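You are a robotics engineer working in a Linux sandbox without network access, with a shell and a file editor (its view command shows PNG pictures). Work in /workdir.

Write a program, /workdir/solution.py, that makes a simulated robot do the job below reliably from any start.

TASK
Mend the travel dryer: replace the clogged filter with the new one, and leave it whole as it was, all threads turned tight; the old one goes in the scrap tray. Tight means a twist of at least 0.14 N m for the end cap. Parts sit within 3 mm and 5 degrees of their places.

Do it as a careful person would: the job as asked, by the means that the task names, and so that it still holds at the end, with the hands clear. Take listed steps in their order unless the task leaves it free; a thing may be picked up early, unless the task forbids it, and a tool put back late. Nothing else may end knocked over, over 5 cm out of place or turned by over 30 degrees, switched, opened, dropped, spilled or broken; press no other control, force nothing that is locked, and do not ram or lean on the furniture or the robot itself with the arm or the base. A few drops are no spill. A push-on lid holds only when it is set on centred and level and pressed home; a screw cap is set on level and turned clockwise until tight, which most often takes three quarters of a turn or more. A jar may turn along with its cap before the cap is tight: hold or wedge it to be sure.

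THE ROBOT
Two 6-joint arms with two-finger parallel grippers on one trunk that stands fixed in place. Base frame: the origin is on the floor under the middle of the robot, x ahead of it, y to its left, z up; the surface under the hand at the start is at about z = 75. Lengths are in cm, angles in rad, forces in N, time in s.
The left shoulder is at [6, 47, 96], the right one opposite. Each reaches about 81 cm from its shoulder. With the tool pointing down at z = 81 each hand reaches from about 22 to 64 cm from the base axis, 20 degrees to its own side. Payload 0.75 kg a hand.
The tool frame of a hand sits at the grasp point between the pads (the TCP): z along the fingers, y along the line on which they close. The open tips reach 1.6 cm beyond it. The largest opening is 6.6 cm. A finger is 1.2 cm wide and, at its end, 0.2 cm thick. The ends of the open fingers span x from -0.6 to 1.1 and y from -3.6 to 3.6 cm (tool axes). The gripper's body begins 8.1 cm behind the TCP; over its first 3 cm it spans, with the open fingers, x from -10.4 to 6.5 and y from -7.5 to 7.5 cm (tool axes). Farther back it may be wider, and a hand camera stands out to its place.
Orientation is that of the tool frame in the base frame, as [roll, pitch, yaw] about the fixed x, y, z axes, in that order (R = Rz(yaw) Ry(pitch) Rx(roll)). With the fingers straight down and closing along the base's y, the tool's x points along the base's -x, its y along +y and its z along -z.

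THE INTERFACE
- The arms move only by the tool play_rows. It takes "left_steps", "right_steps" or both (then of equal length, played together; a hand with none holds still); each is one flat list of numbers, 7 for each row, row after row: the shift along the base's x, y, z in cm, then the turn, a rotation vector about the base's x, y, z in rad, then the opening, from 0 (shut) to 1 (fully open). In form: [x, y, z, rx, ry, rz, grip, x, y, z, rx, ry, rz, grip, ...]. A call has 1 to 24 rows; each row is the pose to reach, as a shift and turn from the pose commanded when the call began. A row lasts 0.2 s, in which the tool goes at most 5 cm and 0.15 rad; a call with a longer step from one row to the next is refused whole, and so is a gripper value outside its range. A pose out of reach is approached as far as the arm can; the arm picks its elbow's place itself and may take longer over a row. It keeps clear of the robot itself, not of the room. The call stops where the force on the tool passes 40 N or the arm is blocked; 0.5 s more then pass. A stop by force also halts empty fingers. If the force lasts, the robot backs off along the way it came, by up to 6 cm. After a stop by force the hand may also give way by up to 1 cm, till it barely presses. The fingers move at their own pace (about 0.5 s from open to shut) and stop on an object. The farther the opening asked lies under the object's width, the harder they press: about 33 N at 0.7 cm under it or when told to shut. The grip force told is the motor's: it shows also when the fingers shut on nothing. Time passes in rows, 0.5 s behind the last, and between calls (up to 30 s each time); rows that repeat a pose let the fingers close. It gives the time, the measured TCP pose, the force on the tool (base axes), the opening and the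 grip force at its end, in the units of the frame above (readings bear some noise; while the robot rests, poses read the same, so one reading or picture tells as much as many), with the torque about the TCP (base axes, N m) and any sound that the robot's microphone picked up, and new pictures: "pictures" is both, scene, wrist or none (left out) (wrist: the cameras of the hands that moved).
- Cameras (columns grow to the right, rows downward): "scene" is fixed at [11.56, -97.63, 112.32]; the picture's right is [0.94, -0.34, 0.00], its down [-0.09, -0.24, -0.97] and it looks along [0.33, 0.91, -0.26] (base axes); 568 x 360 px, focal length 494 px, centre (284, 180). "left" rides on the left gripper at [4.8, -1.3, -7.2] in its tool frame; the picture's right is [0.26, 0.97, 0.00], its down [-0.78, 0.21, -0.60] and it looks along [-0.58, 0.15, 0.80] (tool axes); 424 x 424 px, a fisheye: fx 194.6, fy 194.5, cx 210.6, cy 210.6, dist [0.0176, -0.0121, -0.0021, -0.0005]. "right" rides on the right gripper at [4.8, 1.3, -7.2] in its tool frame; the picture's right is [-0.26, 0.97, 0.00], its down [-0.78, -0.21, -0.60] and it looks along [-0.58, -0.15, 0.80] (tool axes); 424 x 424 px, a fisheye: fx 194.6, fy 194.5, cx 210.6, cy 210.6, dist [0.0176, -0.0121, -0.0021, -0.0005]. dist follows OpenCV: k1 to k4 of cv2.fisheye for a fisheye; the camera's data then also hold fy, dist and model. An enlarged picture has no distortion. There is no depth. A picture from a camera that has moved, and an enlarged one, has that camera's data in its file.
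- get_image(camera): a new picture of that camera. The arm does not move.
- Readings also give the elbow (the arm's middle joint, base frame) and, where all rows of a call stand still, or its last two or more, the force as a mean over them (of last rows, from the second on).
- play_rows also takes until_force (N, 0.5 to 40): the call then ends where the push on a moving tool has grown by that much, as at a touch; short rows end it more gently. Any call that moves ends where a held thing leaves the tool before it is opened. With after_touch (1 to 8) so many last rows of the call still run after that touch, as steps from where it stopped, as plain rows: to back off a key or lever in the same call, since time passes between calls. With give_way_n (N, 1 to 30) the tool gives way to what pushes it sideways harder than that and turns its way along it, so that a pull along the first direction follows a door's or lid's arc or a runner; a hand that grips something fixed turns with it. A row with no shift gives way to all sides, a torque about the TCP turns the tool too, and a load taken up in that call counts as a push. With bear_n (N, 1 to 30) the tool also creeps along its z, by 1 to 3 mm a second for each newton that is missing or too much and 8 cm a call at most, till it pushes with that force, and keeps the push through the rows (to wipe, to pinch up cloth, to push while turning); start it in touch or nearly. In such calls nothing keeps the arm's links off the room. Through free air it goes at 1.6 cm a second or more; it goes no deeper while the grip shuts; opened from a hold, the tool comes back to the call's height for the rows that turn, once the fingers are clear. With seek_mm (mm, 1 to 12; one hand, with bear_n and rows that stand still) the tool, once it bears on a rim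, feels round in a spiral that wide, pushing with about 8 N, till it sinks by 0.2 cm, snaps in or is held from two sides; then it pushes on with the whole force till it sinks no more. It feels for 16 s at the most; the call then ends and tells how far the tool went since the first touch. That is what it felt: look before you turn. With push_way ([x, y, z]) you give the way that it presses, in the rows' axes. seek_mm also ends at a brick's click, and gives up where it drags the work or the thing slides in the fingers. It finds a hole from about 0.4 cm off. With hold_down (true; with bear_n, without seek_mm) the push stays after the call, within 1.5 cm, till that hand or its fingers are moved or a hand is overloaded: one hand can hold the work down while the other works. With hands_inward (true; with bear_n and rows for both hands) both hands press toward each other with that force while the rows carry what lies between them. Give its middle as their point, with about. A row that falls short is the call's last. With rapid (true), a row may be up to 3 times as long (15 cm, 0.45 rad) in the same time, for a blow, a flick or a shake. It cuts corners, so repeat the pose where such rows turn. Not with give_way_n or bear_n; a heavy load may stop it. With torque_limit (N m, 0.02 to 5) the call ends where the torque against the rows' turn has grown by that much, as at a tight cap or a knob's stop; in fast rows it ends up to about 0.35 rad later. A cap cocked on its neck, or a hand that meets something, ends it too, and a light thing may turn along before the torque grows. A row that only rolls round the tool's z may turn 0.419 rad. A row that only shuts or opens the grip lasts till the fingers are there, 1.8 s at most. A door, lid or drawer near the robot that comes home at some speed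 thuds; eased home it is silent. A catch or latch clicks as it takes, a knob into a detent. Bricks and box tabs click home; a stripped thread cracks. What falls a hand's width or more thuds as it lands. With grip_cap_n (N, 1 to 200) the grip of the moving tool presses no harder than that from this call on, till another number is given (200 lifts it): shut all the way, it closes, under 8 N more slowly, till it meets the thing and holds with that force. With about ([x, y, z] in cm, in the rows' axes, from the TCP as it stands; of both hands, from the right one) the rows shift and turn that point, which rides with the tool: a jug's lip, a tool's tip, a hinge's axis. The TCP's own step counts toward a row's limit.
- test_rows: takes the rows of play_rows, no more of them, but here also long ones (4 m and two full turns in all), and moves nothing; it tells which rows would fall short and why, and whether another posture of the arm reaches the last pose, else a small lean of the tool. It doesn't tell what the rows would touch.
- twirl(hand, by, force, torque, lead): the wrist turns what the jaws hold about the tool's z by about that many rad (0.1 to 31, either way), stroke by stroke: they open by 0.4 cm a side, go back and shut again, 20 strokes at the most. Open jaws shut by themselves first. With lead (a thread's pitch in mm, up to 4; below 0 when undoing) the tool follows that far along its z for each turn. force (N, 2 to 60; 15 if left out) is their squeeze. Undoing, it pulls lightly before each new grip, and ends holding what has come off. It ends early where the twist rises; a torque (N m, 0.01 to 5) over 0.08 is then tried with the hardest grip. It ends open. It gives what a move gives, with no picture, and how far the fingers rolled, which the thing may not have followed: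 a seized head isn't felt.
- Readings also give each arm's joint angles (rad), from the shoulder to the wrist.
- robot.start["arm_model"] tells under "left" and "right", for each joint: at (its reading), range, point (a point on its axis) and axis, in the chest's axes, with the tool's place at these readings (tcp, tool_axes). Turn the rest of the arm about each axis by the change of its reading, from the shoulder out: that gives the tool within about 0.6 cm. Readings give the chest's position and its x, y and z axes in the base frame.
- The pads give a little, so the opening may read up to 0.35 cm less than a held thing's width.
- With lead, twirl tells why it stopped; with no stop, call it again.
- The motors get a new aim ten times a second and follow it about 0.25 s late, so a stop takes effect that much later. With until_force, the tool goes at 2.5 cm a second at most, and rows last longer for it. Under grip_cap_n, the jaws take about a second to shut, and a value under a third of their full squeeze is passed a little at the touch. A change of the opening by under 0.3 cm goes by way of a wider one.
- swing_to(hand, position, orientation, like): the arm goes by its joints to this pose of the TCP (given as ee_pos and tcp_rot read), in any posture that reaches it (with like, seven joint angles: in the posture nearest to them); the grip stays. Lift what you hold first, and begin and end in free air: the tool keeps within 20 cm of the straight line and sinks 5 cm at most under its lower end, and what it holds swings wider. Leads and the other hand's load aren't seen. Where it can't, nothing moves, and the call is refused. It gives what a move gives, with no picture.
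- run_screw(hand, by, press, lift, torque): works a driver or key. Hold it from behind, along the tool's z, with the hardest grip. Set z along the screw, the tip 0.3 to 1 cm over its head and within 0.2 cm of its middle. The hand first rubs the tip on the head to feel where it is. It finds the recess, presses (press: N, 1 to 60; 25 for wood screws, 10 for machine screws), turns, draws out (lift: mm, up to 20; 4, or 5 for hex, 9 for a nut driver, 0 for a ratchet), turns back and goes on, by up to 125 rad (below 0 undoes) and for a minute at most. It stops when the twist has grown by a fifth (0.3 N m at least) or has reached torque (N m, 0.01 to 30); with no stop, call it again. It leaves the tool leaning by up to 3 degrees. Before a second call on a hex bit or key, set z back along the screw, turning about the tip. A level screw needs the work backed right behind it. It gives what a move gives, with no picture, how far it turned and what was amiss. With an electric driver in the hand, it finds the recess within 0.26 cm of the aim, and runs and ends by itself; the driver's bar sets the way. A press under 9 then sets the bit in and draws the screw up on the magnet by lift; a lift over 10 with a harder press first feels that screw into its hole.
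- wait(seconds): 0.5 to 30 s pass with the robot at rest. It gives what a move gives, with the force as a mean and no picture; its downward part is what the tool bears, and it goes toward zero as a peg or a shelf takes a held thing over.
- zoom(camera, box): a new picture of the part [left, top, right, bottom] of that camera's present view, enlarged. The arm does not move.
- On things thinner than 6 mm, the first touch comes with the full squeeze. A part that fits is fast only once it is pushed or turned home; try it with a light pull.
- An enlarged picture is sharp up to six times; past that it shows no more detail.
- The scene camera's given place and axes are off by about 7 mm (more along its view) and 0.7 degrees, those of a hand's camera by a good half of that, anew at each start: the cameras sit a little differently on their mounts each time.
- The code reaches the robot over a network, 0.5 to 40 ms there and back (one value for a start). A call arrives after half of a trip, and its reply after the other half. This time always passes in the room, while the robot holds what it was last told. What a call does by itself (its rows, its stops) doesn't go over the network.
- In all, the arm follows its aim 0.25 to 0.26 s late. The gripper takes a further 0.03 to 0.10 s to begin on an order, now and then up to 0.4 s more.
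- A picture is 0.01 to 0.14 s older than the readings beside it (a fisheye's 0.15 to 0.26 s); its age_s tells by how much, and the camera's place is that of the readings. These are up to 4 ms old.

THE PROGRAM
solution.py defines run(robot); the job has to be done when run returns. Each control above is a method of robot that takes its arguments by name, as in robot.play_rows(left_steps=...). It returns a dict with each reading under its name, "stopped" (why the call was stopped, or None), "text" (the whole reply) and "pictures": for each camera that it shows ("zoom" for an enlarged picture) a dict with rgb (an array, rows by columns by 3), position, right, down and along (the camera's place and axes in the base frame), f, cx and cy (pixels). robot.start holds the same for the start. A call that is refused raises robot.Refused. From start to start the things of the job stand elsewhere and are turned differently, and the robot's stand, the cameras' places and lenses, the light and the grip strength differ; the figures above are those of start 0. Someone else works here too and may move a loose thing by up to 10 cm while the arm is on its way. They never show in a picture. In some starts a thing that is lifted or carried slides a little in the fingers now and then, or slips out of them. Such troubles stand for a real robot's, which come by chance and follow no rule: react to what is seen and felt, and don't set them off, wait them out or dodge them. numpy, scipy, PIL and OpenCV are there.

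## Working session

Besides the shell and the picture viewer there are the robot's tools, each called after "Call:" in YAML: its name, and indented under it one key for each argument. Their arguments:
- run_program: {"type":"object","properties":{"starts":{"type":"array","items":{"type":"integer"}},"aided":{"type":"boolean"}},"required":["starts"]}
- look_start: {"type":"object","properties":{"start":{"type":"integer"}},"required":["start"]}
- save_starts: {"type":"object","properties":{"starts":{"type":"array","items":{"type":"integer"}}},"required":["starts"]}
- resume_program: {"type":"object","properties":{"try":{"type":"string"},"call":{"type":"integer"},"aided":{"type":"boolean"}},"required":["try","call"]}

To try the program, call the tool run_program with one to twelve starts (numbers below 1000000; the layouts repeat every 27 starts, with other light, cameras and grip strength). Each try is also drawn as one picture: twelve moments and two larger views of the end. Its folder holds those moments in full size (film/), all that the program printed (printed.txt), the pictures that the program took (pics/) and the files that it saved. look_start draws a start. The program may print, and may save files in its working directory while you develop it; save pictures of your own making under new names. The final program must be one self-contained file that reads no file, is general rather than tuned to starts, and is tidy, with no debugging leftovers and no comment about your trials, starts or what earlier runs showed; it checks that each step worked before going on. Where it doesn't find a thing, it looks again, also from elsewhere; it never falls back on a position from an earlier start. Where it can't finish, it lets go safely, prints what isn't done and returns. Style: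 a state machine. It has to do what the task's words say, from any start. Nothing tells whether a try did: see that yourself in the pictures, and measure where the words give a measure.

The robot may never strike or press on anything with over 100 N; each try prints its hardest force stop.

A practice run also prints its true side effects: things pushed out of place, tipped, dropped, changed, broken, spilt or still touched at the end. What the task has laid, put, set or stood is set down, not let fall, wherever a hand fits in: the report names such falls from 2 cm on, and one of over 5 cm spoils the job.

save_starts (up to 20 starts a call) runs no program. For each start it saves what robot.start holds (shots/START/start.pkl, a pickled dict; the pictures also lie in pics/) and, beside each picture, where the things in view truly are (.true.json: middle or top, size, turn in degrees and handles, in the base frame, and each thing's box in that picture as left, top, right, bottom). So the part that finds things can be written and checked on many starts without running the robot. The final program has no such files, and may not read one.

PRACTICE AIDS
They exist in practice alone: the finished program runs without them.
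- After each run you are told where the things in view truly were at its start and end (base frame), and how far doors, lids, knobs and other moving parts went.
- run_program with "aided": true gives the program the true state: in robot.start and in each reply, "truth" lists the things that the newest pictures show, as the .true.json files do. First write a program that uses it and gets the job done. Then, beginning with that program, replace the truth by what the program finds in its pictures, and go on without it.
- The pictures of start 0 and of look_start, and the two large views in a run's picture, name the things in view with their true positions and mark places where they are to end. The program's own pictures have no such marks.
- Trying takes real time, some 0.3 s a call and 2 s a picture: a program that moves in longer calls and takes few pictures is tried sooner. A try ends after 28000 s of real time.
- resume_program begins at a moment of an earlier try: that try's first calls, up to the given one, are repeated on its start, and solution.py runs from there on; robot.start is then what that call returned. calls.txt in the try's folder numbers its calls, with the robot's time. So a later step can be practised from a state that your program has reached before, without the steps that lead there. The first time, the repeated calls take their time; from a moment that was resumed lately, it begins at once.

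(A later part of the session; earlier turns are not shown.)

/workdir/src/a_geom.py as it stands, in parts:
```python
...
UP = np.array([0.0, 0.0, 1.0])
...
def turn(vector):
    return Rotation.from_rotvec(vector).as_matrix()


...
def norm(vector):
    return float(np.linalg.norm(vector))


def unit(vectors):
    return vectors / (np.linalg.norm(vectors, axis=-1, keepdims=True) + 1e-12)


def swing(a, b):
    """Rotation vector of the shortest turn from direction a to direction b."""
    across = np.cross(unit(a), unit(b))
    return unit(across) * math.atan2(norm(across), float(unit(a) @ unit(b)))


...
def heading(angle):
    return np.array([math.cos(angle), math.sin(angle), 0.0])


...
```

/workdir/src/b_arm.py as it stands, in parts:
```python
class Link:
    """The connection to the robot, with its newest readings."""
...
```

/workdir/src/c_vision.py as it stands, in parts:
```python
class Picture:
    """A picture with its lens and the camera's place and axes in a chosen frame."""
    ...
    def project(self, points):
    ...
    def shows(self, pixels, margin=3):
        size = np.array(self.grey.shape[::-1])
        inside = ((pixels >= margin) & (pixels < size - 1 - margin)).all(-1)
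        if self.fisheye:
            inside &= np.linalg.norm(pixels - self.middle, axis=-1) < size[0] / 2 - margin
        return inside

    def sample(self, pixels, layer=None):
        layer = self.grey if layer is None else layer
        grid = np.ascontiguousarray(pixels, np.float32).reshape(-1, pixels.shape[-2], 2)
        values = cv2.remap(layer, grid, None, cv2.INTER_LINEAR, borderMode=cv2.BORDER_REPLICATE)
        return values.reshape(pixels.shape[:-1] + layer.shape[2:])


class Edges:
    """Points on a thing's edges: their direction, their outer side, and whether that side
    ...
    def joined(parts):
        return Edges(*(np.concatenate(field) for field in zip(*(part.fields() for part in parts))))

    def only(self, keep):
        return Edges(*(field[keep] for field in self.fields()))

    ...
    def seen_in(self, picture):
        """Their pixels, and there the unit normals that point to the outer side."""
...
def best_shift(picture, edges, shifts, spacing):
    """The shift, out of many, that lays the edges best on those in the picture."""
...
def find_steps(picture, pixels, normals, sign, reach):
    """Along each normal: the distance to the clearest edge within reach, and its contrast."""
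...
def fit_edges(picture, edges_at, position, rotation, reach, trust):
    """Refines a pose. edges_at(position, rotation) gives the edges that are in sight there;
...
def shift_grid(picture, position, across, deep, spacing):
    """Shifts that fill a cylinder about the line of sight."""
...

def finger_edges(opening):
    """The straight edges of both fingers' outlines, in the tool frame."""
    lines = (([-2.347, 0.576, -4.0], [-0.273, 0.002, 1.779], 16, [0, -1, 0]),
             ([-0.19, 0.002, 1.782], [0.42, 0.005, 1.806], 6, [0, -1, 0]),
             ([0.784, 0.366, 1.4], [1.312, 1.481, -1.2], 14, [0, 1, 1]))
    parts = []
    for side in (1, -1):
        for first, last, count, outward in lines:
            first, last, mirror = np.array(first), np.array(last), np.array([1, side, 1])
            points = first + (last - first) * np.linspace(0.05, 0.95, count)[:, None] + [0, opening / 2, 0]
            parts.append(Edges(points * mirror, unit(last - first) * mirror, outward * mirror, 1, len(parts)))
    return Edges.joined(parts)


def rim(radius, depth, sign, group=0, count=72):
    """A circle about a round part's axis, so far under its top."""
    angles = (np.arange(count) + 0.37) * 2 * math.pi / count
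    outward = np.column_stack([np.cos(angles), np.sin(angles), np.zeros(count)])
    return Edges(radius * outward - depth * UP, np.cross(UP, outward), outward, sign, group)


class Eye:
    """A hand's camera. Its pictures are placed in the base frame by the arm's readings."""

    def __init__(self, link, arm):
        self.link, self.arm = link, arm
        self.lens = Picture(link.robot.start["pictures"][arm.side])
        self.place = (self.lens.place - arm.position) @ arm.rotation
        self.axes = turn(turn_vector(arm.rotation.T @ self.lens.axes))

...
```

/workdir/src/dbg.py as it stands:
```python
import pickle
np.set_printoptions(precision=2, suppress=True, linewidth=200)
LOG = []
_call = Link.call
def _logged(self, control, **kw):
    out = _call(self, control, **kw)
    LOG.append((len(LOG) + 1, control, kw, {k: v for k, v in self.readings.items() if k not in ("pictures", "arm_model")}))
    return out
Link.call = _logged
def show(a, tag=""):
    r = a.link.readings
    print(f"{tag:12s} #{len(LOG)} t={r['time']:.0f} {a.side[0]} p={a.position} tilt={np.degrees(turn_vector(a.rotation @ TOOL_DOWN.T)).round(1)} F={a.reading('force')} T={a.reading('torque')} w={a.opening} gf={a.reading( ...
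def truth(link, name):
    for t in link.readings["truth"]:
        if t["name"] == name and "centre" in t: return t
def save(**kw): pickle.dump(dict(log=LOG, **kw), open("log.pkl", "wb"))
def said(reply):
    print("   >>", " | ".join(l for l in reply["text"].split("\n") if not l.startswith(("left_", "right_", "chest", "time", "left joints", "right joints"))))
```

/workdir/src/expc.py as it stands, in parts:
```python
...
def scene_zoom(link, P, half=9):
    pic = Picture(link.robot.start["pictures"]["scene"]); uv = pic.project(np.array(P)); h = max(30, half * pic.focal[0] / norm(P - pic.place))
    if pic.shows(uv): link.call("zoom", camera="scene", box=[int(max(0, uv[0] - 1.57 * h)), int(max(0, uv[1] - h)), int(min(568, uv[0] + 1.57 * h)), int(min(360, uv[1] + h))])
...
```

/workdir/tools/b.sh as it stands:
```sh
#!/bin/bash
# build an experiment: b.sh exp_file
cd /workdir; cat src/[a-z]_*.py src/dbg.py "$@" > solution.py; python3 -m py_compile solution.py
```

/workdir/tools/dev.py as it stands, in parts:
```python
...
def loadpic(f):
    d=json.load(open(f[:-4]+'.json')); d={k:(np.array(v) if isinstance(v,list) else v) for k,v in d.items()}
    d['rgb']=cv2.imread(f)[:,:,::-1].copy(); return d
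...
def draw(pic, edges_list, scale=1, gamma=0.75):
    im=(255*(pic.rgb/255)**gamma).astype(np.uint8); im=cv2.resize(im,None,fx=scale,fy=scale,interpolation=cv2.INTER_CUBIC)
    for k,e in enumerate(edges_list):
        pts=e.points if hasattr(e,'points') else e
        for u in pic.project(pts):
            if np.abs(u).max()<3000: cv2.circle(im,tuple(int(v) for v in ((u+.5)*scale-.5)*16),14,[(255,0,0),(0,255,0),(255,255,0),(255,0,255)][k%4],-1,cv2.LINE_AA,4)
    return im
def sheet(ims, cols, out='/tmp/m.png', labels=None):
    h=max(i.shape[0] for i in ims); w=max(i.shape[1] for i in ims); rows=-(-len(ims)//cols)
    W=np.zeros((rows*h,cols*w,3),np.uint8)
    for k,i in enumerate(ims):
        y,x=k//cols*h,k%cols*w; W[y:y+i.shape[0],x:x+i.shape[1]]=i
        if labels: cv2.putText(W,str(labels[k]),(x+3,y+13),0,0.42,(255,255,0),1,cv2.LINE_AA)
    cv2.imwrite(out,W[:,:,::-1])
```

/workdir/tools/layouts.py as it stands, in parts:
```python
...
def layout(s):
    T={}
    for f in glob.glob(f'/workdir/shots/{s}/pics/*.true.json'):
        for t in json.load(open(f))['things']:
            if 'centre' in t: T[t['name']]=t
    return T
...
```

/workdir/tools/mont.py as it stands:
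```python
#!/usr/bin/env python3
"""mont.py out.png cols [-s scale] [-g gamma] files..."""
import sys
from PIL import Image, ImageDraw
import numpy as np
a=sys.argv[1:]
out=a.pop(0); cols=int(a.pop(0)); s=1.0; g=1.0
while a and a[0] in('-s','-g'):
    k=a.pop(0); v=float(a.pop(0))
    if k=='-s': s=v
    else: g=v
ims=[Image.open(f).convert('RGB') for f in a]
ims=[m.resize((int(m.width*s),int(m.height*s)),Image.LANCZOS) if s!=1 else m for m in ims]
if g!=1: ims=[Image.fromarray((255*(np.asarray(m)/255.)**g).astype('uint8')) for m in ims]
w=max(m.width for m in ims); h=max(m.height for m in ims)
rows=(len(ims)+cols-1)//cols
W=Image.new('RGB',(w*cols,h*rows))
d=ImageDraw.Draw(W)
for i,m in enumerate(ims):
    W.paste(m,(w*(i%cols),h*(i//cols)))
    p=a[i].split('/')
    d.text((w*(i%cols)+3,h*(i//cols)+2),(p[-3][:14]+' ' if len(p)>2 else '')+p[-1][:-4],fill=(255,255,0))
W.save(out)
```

View /tmp/m.png

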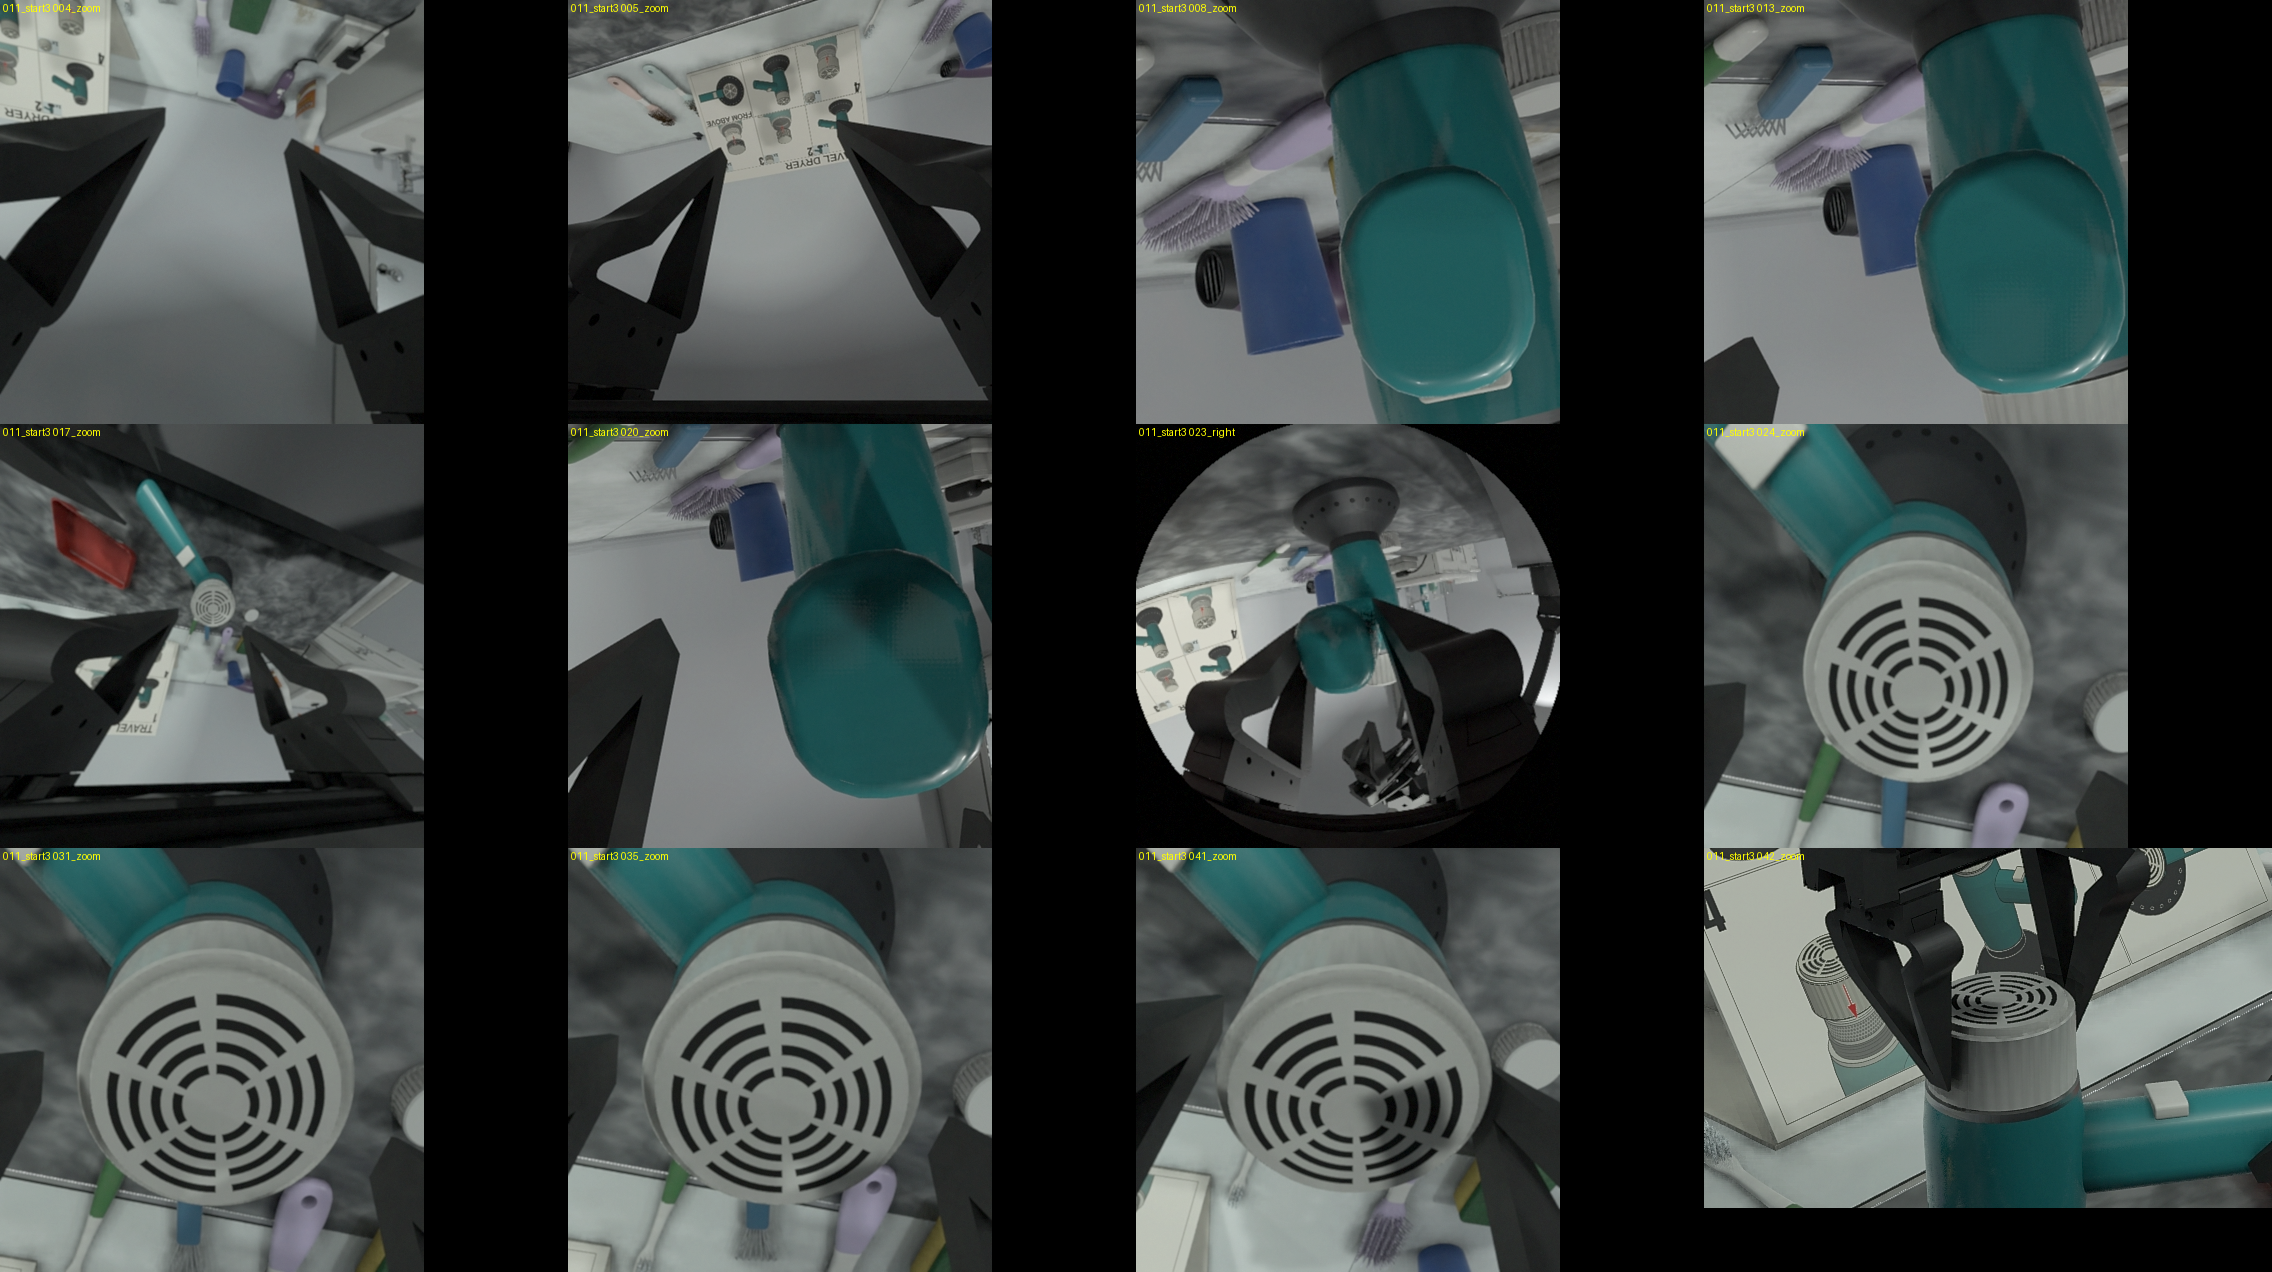

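```bash
cd /workdir; p=runs/014_start3/pics; q=runs/015_start3/pics; tools/mont.py /tmp/m.png 3 -s 1 -g 0.7 $p/181*png $p/192*png $q/230*png $q/257*png runs/005_start0/pics/081*png $q/259*png
```

```text
(no output)
```

View /tmp/m.png

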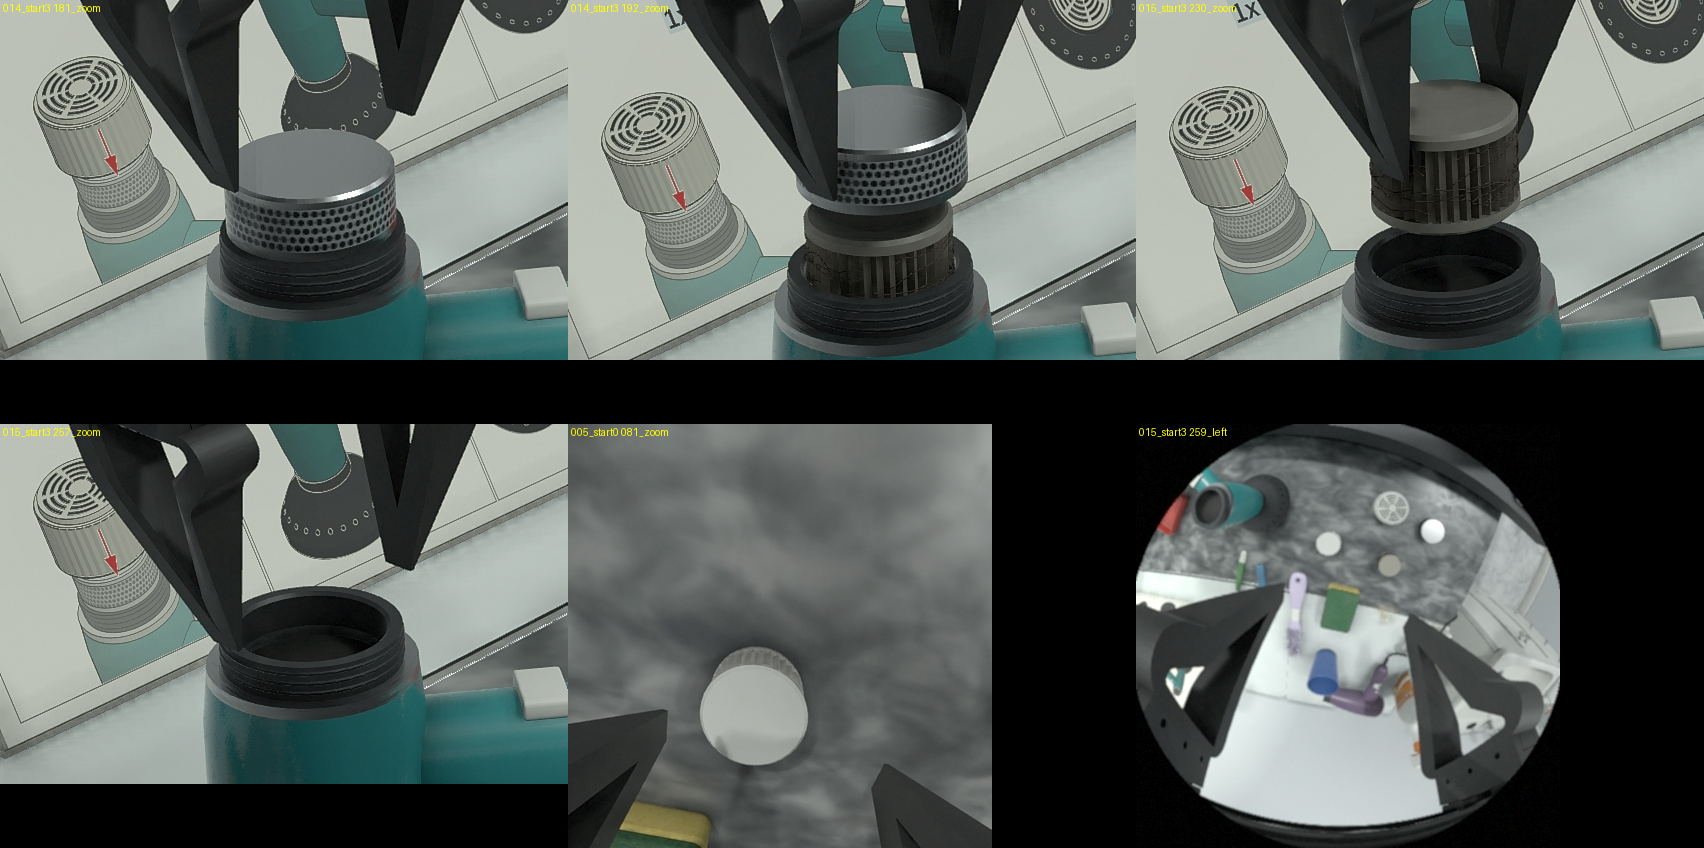

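```bash
cd /workdir; python3 - <<'EOF'
s=open('src/c_vision.py').read()
i=s.index('def finger_edges'); j=s.index('def rim('); k=s.index('class Eye')
fing,rimf,eye=s[i:j],s[j:k],s[k:]
s=s[:i]+rimf+'''def hull_seen(picture, corners):
    """A frame that looks at a convex body, and the corners on its outline in their order."""
    sight = turn(swing(UP, corners.mean(0) - picture.place))
    local = (corners - picture.place) @ sight
    flat = (local[:, :2] / np.maximum(local[:, 2:], 0.2)).astype(np.float32)
    order = cv2.convexHull(flat, returnPoints=False)[:, 0]
    return sight, corners[order], flat[order]


def outline(picture, corners, sign, group=0, count=90):
    """Edges spread evenly along the outline of the convex body with these corners."""
    _, first, flat = hull_seen(picture, corners)
    sides = np.roll(first, -1, 0) - first
    ends = np.r_[0, np.cumsum(np.linalg.norm(np.roll(flat, -1, 0) - flat, axis=1))]
    way = np.interp((np.arange(count) + 0.5) / count * ends[-1], ends, np.arange(len(ends)))
    side = way.astype(int)
    points = first[side] + sides[side] * (way - side)[:, None]
    return Edges(points, unit(sides[side]), unit(points - corners.mean(0)), sign, group)


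def overlaps(picture, points, corners, margin=0.004):
    """Which points appear within the outline of the convex body with these corners."""
    sight, _, flat = hull_seen(picture, corners)
    local = (points - picture.place) @ sight
    sides = unit(np.roll(flat, -1, 0) - flat)
    to = (local[:, :2] / np.maximum(local[:, 2:], 1e-3))[:, None] - flat
    return (sides[:, 0] * to[..., 1] - sides[:, 1] * to[..., 0] > -margin).all(1)


def turned_shape(profile, count=60):
    """Corners of a round body with these radii at these depths under its top."""
    return np.vstack([rim(radius, depth, 0, count=count).points for radius, depth in profile])


'''
open('src/c_vision.py','w').write(s)
open('src/e_eye.py','w').write(fing+eye)
EOF
cat > /tmp/dry.py <<'EOF'
exec(open('/workdir/tools/dev.py').read())
sys.path.insert(0,'/workdir/tools'); from layouts import layout
import copy
def teal(pic):
    p=copy.copy(pic); r,g,b=np.moveaxis(cv2.GaussianBlur(pic.rgb,(0,0),0.8),2,0)
    p.grey=(40+200*np.clip((np.minimum(g,b)-r)/(np.maximum(g,b)+8),0,1)).astype(np.float32); return p
ims=[]
for s in (3,5,7,12,16,21):
    T=layout(s); c=np.array(T['end cap']['centre'])+[0,0,1.7]
    d=loadpic(f'shots/{s}/pics/000_scene.png'); pic=Picture(d); uv=pic.project(c-9*UP); print(s,d['position'],uv, d['f']/norm(c-d['position']))
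for s in range(27):
    T=layout(s); c=np.array(T['end cap']['centre'])+[0,0,1.7]
    d=loadpic(f'shots/{s}/pics/000_scene.png'); pic=Picture(d); uv=pic.project(c-9*UP); sc=d['f']/norm(c-d['position']); v=unit(c-9*UP-d['position']); u=heading(math.radians(T['end cap']['yaw']))
    print(s,round(sc,1),'elev',round(math.degrees(math.asin(-v[2]))),'sideness',round(abs(v@np.cross(u,UP)),2),pic.shows(uv),end=' | ')
EOF
python3 /tmp/dry.py; ls runs/0{03,04,05,06,07,08,09,10}*/pics | grep -c png
```

```text
3 [-21.89  51.14 128.9 ] [231.202 246.886] 5.931961327159935
5 [-27.38  55.3  123.22] [219.45  246.549] 5.81067759990221
7 [-17.7   50.94 131.2 ] [234.089 247.766] 6.015227999543289
12 [-36.83  56.08 118.93] [243.653 252.895] 5.9764113731146065
16 [ -74.29 -117.4   148.4 ] [247.53  203.604] 2.7610780545774016
21 [-52.29 -91.02 141.44] [248.228 220.063] 3.5847783312704724
0 4.7 elev 15 sideness 0.31 True | 1 4.7 elev 25 sideness 0.36 True | 2 3.5 elev 23 sideness 0.01 True | 3 5.9 elev 31 sideness 0.86 True | 4 2.8 elev 27 sideness 0.82 True | 5 5.8 elev 27 sideness 0.01 True | 6 4.4 elev 25 sideness 0.02 True | 7 6.0 elev 34 sideness 0.33 True | 8 4.7 elev 22 sideness 0.26 True | 9 6.2 elev 32 sideness 0.82 True | 10 4.8 elev 72 sideness 0.15 True | 11 4.6 elev 18 sideness 0.27 True | 12 6.0 elev 23 sideness 0.74 True | 13 4.4 elev 26 sideness 0.75 True | 14 4.6 elev 26 sideness 0.24 True | 15 5.1 elev 77 sideness 0.22 True | 16 2.8 elev 20 sideness 0.72 True | 17 5.3 elev 34 sideness 0.09 True | 18 4.7 elev 17 sideness 0.2 True | 19 3.7 elev 19 sideness 0.59 True | 20 3.7 elev 23 sideness 0.67 True | 21 3.6 elev 23 sideness 0.23 True | 22 3.2 elev 29 sideness 0.57 True | 23 2.8 elev 16 sideness 0.7 True | 24 2.8 elev 21 sideness 0.3 True | 25 4.8 elev 22 sideness 0.34 True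 | 26 4.1 elev 27 sideness 0.22 True | 83
```

```bash
cd /workdir; cat > src/exp11.py <<'EOF'
def run(robot):
    link = Link(robot); c = np.array(truth(link, "end cap")["centre"]); u = heading(math.radians(truth(link, "end cap")["yaw"]))
    scene_zoom(link, c - 8 * UP + 4 * u, 11.5); scene_zoom(link, c - 5 * UP + 7 * u, 6)
EOF
tools/b.sh src/expc.py src/exp11.py
```

```text
(no output)
```

Call:
run_program:
  starts: [2,6]
  aided: true

```text
start 2: the program ran to its end; ended at 0 s after 2 calls; force stops 0; side effects: none; picture: runs/016_start2/film.png
truly, at the start (base frame, cm): cordless travel dryer middle [31.8, 2.6, 83.4], turned -101.0 degrees; new filter middle [40.5, 24.9, 76.5], turned 145.0 degrees; end cap middle [32.5, 6.5, 92.5], turned -101.0 degrees; scrap tray top [35.5, -21.3, 75.4], turned -122.0 degrees; scrap tray middle [35.5, -21.3, 76.4], turned -122.0 degrees; sponge middle [50.0, 20.0, 76.6]; old toothbrush middle [51.0, -3.5, 75.8], turned -10.0 degrees; brush-cleaning rake middle [50.1, 3.0, 75.7], turned 10.0 degrees; lilac hairbrush middle [55.6, 11.0, 76.4], turned 3.0 degrees; hair dryer plug middle [52.8, 42.5, 79.1], turned -90.0 degrees; plastic cup middle [65.5, 20.0, 80.0], turned -90.0 degrees
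truly, at the end (base frame, cm): cordless travel dryer middle [31.8, 2.6, 83.4], turned -101.0 degrees; new filter middle [40.5, 24.9, 76.5], turned 145.0 degrees; end cap middle [32.5, 6.5, 92.5], turned -101.0 degrees; scrap tray top [35.5, -21.3, 75.4], turned -122.0 degrees; scrap tray middle [35.5, -21.3, 76.4], turned -122.0 degrees; sponge middle [50.0, 20.0, 76.6]; old toothbrush middle [51.0, -3.5, 75.8], turned -10.0 degrees; brush-cleaning rake middle [50.1, 3.0, 75.7], turned 10.0 degrees; lilac hairbrush middle [55.6, 11.0, 76.4], turned 3.0 degrees; hair dryer plug middle [52.8, 42.5, 79.1], turned -90.0 degrees; plastic cup middle [65.5, 20.0, 80.0], turned -90.0 degrees

start 6: the program ran to its end; ended at 0 s after 2 calls; force stops 0; side effects: none; picture: runs/016_start6/film.png
truly, at the start (base frame, cm): cordless travel dryer middle [33.0, 9.4, 83.4], turned -96.0 degrees; new filter middle [38.8, 30.1, 76.5], turned 75.0 degrees; end cap middle [33.4, 13.3, 92.5], turned -96.0 degrees; scrap tray top [31.2, -14.6, 75.4], turned -80.0 degrees; scrap tray middle [31.2, -14.6, 76.4], turned -80.0 degrees; old toothbrush middle [51.0, 1.5, 75.8], turned -10.0 degrees; brush-cleaning rake middle [50.1, 8.0, 75.7], turned 10.0 degrees; sponge middle [50.0, 25.0, 76.6]; spray bottle trigger middle [65.3, 49.5, 97.5], turned to -0.0 degrees (shut 0.0, open 20.0)
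truly, at the end (base frame, cm): cordless travel dryer middle [33.0, 9.4, 83.4], turned -96.0 degrees; new filter middle [38.8, 30.1, 76.5], turned 75.0 degrees; end cap middle [33.4, 13.3, 92.5], turned -96.0 degrees; scrap tray top [31.2, -14.6, 75.4], turned -80.0 degrees; scrap tray middle [31.2, -14.6, 76.4], turned -80.0 degrees; old toothbrush middle [51.0, 1.5, 75.8], turned -10.0 degrees; brush-cleaning rake middle [50.1, 8.0, 75.7], turned 10.0 degrees; sponge middle [50.0, 25.0, 76.6]; spray bottle trigger middle [65.3, 49.5, 97.5], turned to -0.0 degrees (shut 0.0, open 20.0)
truly, parts that move: spray bottle trigger turns from 0 (shut) to 20 (open) degrees: -0 at the start, -0 to -0 on the way, -0 at the end
```

```bash
cd /workdir; cat > /tmp/dry.py <<'EOF'
exec(open('/workdir/tools/dev.py').read())
sys.path.insert(0,'/workdir/tools'); from layouts import layout
ims=[]
for s in (2,6):
    T=layout(s); c=np.array(T['end cap']['centre'])+[0,0,1.7]; u=heading(math.radians(T['end cap']['yaw']))
    pic=Picture(loadpic(f'runs/016_start{s}/pics/001_zoom.png'))
    cap=turned_shape([(2.75,0),(2.95,.2),(2.95,3.4)])
    E=outline(pic,cap+c,0); sh=best_shift(pic,E,shift_grid(pic,c,3,0,.1),.1); c=c+sh; print(sh)
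    # rectify onto the vertical plane through the handle
    rr,zz=np.meshgrid(np.arange(-7,15,1/36),np.arange(96,73,-1/36))
    P=c*[1,1,0]+rr[...,None]*u+(zz+sh[2])[...,None]*UP
    im=pic.sample(pic.project(P),pic.rgb); im=(255*(im/255)**.7).astype(np.uint8)
    for r in range(-7,15): cv2.line(im,((r+7)*36,0),((r+7)*36,828),(255,255,0) if r%5==0 else (120,120,0),1)
    for z in range(73,97): cv2.line(im,(0,(96-z)*36),(792,(96-z)*36),(255,255,0) if z%5==0 else (120,120,0),1)
    ims.append(im); print(np.degrees(np.arcsin(unit(c-8*UP-pic.place)[2])))
sheet(ims,2)
EOF
python3 /tmp/dry.py
```

```text
[0.019 0.443 1.258]
-21.71921308091534
[-1.189  0.798  1.661]
-23.95098628533324
```

View /tmp/m.png

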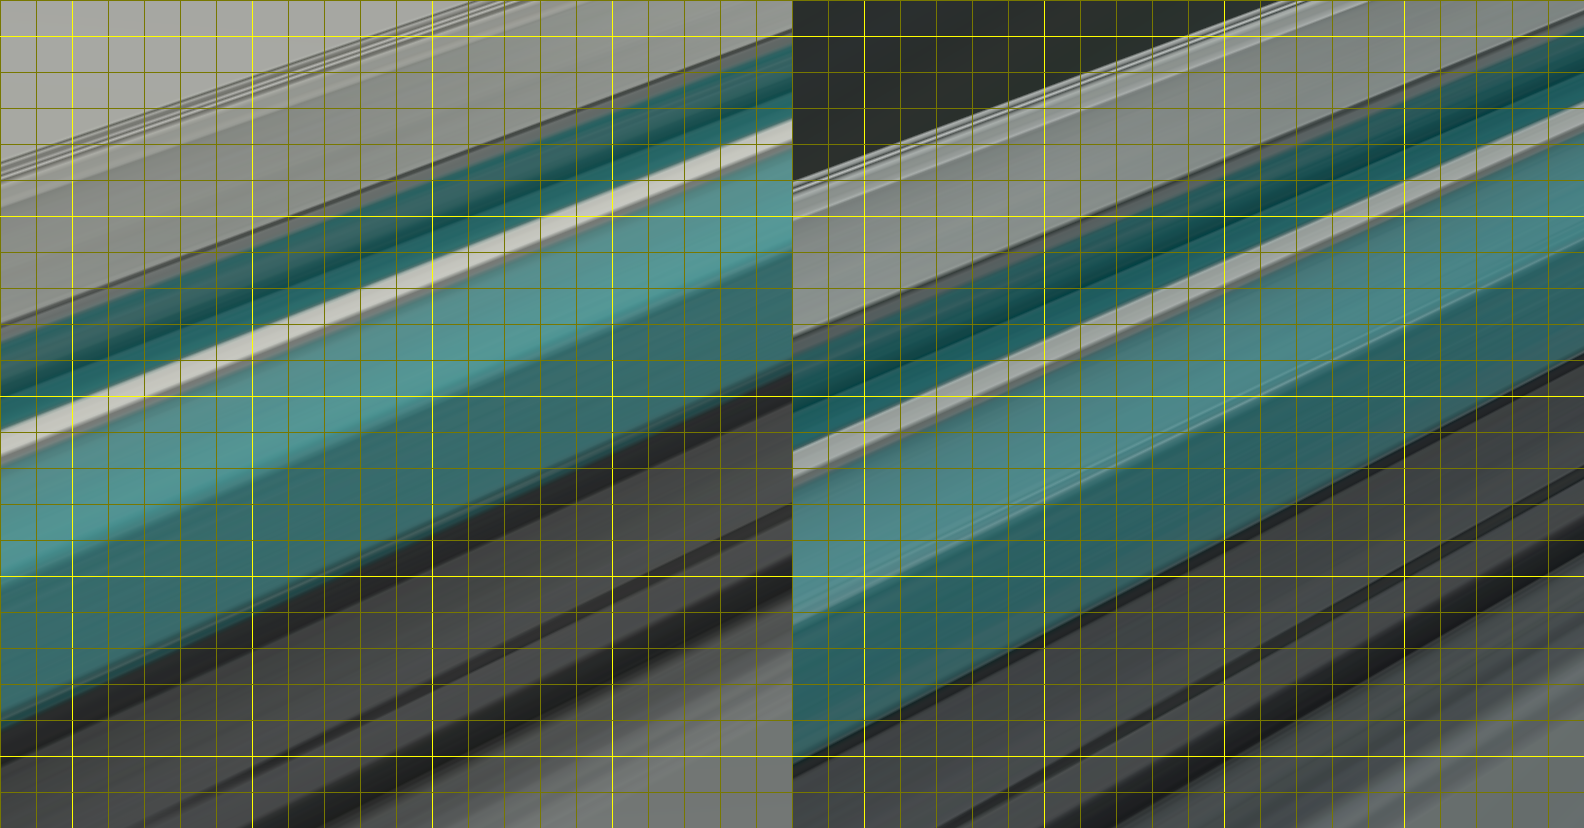

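Call:
run_program:
  starts: [3,9]
  aided: true

```text
start 3: the program ran to its end; ended at 0 s after 2 calls; force stops 0; side effects: none; picture: runs/017_start3/film.png
truly, at the start (base frame, cm): cordless travel dryer middle [28.7, -2.5, 83.4], turned -131.0 degrees; new filter middle [37.1, 15.0, 76.5], turned 44.0 degrees; end cap middle [31.3, 0.4, 92.5], turned -131.0 degrees; scrap tray top [31.5, -26.4, 75.4], turned -114.0 degrees; scrap tray middle [31.5, -26.4, 76.4], turned -114.0 degrees; old toothbrush middle [51.0, -3.5, 75.8], turned -10.0 degrees; brush-cleaning rake middle [50.1, 3.0, 75.7], turned 10.0 degrees; sponge middle [50.0, 20.0, 76.6]; dryer leaflet middle [66.5, -28.5, 88.3], turned -90.0 degrees
truly, at the end (base frame, cm): cordless travel dryer middle [28.7, -2.5, 83.4], turned -131.0 degrees; new filter middle [37.1, 15.0, 76.5], turned 44.0 degrees; end cap middle [31.3, 0.4, 92.5], turned -131.0 degrees; scrap tray top [31.5, -26.4, 75.4], turned -114.0 degrees; scrap tray middle [31.5, -26.4, 76.4], turned -114.0 degrees; old toothbrush middle [51.0, -3.5, 75.8], turned -10.0 degrees; brush-cleaning rake middle [50.1, 3.0, 75.7], turned 10.0 degrees; sponge middle [50.0, 20.0, 76.6]; dryer leaflet middle [66.5, -28.5, 88.3], turned -90.0 degrees

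start 9: the program ran to its end; ended at 0 s after 2 calls; force stops 0; side effects: none; picture: runs/017_start9/film.png
truly, at the start (base frame, cm): cordless travel dryer middle [33.3, 10.9, 83.4], turned -145.0 degrees; new filter middle [36.3, 34.1, 76.5], turned -113.0 degrees; end cap middle [36.5, 13.1, 92.5], turned -145.0 degrees; scrap tray top [46.0, -10.0, 75.4], turned -68.0 degrees; mint hairbrush middle [67.6, -44.8, 76.4], turned 6.0 degrees; pink hairbrush middle [67.9, -56.8, 76.4], turned -5.0 degrees; top right table drawer middle [40.6, -54.4, 61.9], slid to 0.0 (shut 0.0, open 34.4); sponge middle [55.0, 30.0, 76.6]; long hair tangle middle [72.4, -56.7, 78.2]; round hair tangle middle [75.6, -43.8, 78.2]; brush-cleaning rake middle [55.1, 13.0, 75.7], turned 10.0 degrees
truly, at the end (base frame, cm): cordless travel dryer middle [33.3, 10.9, 83.4], turned -145.0 degrees; new filter middle [36.3, 34.1, 76.5], turned -113.0 degrees; end cap middle [36.5, 13.1, 92.5], turned -145.0 degrees; scrap tray top [46.0, -10.0, 75.4], turned -68.0 degrees; mint hairbrush middle [67.6, -44.8, 76.4], turned 6.0 degrees; pink hairbrush middle [67.9, -56.8, 76.4], turned -5.0 degrees; top right table drawer middle [40.6, -54.4, 61.9], slid to 0.0 (shut 0.0, open 34.4); sponge middle [55.0, 30.0, 76.6]; long hair tangle middle [72.4, -56.7, 78.2]; round hair tangle middle [75.6, -43.8, 78.2]; brush-cleaning rake middle [55.1, 13.0, 75.7], turned 10.0 degrees
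truly, parts that move: top right table drawer slides from 0 (shut) to 344 (open) mm: 0 at the start, 0 to 0 on the way, 0 at the end
```

```bash
cd /workdir; sed -i 's/(2,6)/(3,9)/; s/016_/017_/' /tmp/dry.py; python3 /tmp/dry.py
```

```text
[-0.423 -0.01  -0.633]
-30.620838765655943
[0.342 0.081 0.079]
-31.049462896994648
```

View /tmp/m.png

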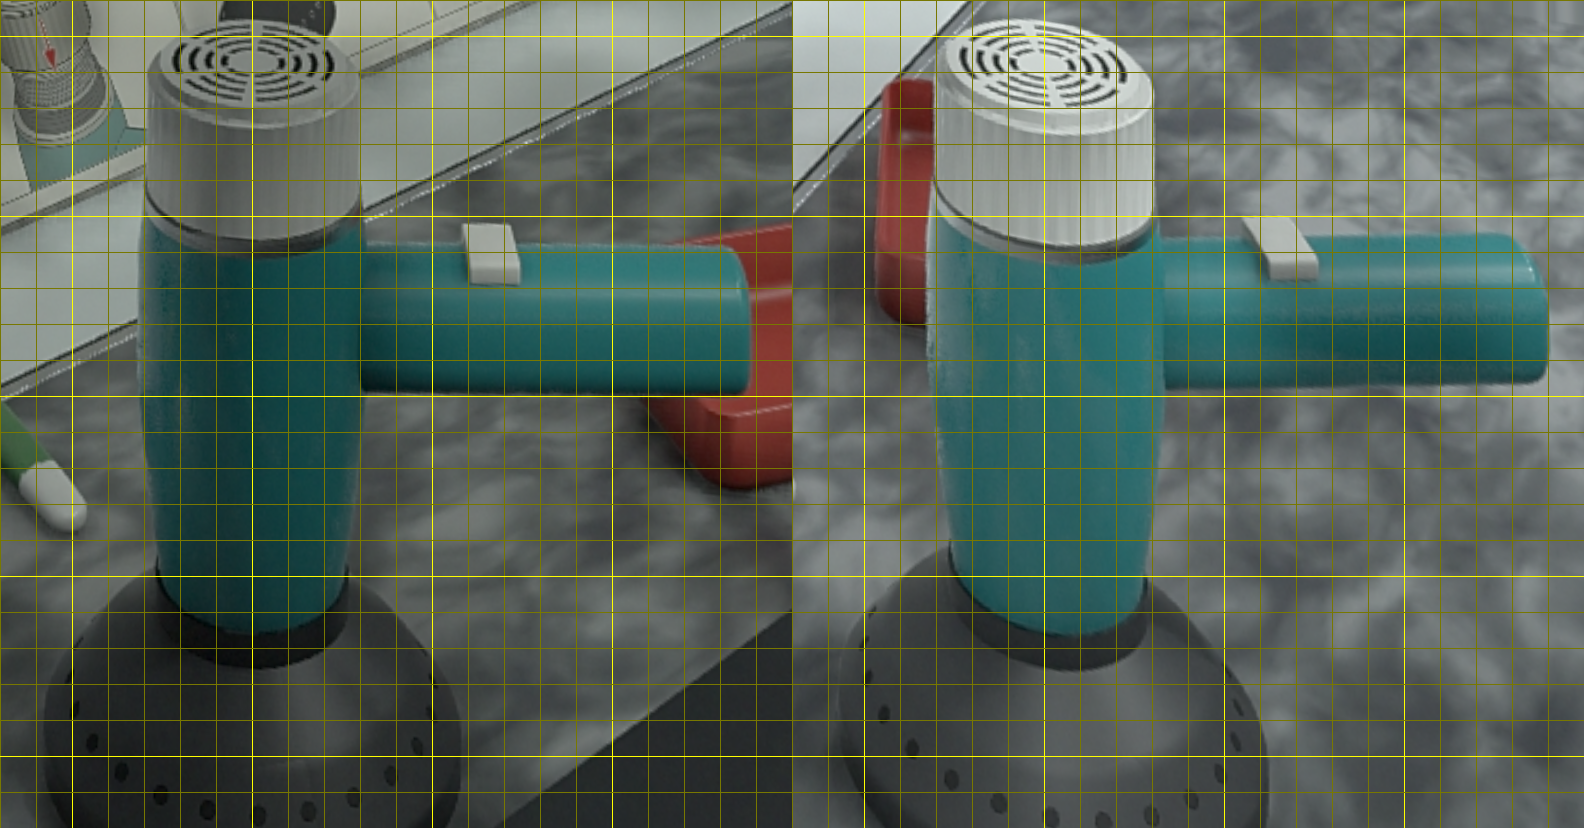

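```bash
cd /workdir; cat > /tmp/dry2.py <<'EOF'
exec(open('/workdir/tools/dev.py').read())
sys.path.insert(0,'/workdir/tools'); from layouts import layout
import copy
def teal(pic):
    p=copy.copy(pic); r,g,b=np.moveaxis(cv2.GaussianBlur(pic.rgb,(0,0),0.8),2,0)
    p.grey=(40+200*np.clip((np.minimum(g,b)-r)/(np.maximum(g,b)+8),0,1)).astype(np.float32); return p
par=dict(w=1.55,h=1.8,d=4.6,n=2.6,tip=13.6,rd=.35,r0=3.0,r1=3.12,r2=3.15,r3=3.05,r4=2.85,r5=2.55,d0=1.45,d5=11.8)
def shapes(p):
    a=np.linspace(0,2*np.pi,32,endpoint=False); c,s=np.cos(a),np.sin(a); k=(abs(c)**p['n']+abs(s)**p['n'])**(-1/p['n'])
    H=np.vstack([np.c_[np.full(32,x),(p['w']-i)*k*c,(p['h']-i)*k*s-p['d']] for x,i in((2.6,0),(p['tip']-p['rd'],0),(p['tip']-.3*p['rd'],.3*p['rd']),(p['tip'],p['rd']))])
    B=turned_shape([(p['r0'],p['d0']),(p['r1'],3),(p['r2'],4.5),(p['r3'],6.5),(p['r4'],9),(p['r5'],p['d5'])],40)
    return H,B
CAP=turned_shape([(2.75,-2.4),(2.95,-2.2),(3.0,1.45)],30)
def model(pic,p):
    H,B=shapes(p)
    def at(pos,R):
        h,b,c=(pos+x@R.T for x in(H,B,CAP))
        eh=outline(pic,h,-1,0,70); eb=outline(pic,b,-1,1,70)
        return Edges.joined([eh.only(~overlaps(pic,eh.points,b)&~overlaps(pic,eh.points,c)), eb.only(~overlaps(pic,eb.points,h)&~overlaps(pic,eb.points,c))])
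    return at
data=[]
for s,f in [(3,'runs/017_start3/pics/001_zoom.png'),(9,'runs/017_start9/pics/001_zoom.png'),(2,'runs/016_start2/pics/001_zoom.png'),(6,'runs/016_start6/pics/001_zoom.png'),(3,'runs/011_start3/pics/008_zoom.png'),(3,'runs/011_start3/pics/013_zoom.png')]+[(s,f'shots/{s}/pics/000_right.png') for s in (0,2,3,4,5,7)]:
    T=layout(s); c=np.array(T['end cap']['centre'])-[0,0,.7]; R=turn(UP*math.radians(T['end cap']['yaw'])); pic=teal(Picture(loadpic(f)))
    at=model(pic,par); c=c+best_shift(pic,at(c,R),shift_grid(pic,c,2.5,0,.2),.2)
    f=fit_edges(pic,at,c,R,.4,[1,1,1,.02,.02,.05]); data.append([pic,f.position,f.rotation])
def cost(p,upd=False):
    tot=0
    for d in data:
        pic,c,R=d; at=model(pic,p); f=fit_edges(pic,at,c,R,.05,[1,1,1,.02,.02,.05])
        e=at(f.position,f.rotation); px,n=e.seen_in(pic); o,st=find_steps(pic,px,n,e.sign,4); ok=pic.shows(px)
        tot+=np.mean(np.where(st>.03,np.minimum(o*o,4),4)[ok])
        if upd: d[1:]=f.position,f.rotation; print(round(f.share,2),end=' ')
    return tot/len(data)
best=cost(par,True); print(best)
for step in(.1,.05,.03):
    for k in par:
        if k in('tip',): continue
        for sg in(1,-1):
            while True:
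                q=dict(par); q[k]+=sg*step*(3 if k=='n' else 1); c=cost(q)
                if c<best-2e-3: best,par=c,q
                else: break
    print(round(cost(par,True),3),{k:round(v,2) for k,v in par.items()})
sheet([draw(pic,[model(pic,par)(c,R)])[:,72:496] if pic.rgb.shape[1]>500 else draw(pic,[model(pic,par)(c,R)]) for pic,c,R in data[:8]],4)
EOF
time python3 /tmp/dry2.py
```

```text
0.62 0.6 0.81 0.9 0.41 0.35 0.84 0.84 0.71 0.78 0.69 0.79 0.9039852801451612
0.91 0.86 0.85 0.83 0.59 0.43 0.91 0.89 0.7 0.85 0.77 0.84 0.683 {'w': 1.55, 'h': 1.7, 'd': 4.7, 'n': 2.6, 'tip': 13.6, 'rd': 0.35, 'r0': 3.0, 'r1': 3.12, 'r2': 3.15, 'r3': 3.15, 'r4': 2.85, 'r5': 2.45, 'd0': 1.45, 'd5': 11.8}
0.91 0.88 0.81 0.85 0.65 0.39 0.88 0.89 0.7 0.85 0.76 0.84 0.656 {'w': 1.55, 'h': 1.7, 'd': 4.65, 'n': 2.6, 'tip': 13.6, 'rd': 0.2, 'r0': 3.0, 'r1': 3.12, 'r2': 3.15, 'r3': 3.15, 'r4': 2.85, 'r5': 2.45, 'd0': 1.45, 'd5': 11.8}
0.91 0.88 0.87 0.78 0.71 0.44 0.86 0.88 0.69 0.84 0.78 0.81 0.636 {'w': 1.55, 'h': 1.7, 'd': 4.65, 'n': 2.6, 'tip': 13.6, 'rd': 0.2, 'r0': 3.0, 'r1': 3.15, 'r2': 3.15, 'r3': 3.15, 'r4': 2.85, 'r5': 2.45, 'd0': 1.45, 'd5': 11.8}
real	1m11.427s
user	1m10.966s
sys	0m0.256s
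```

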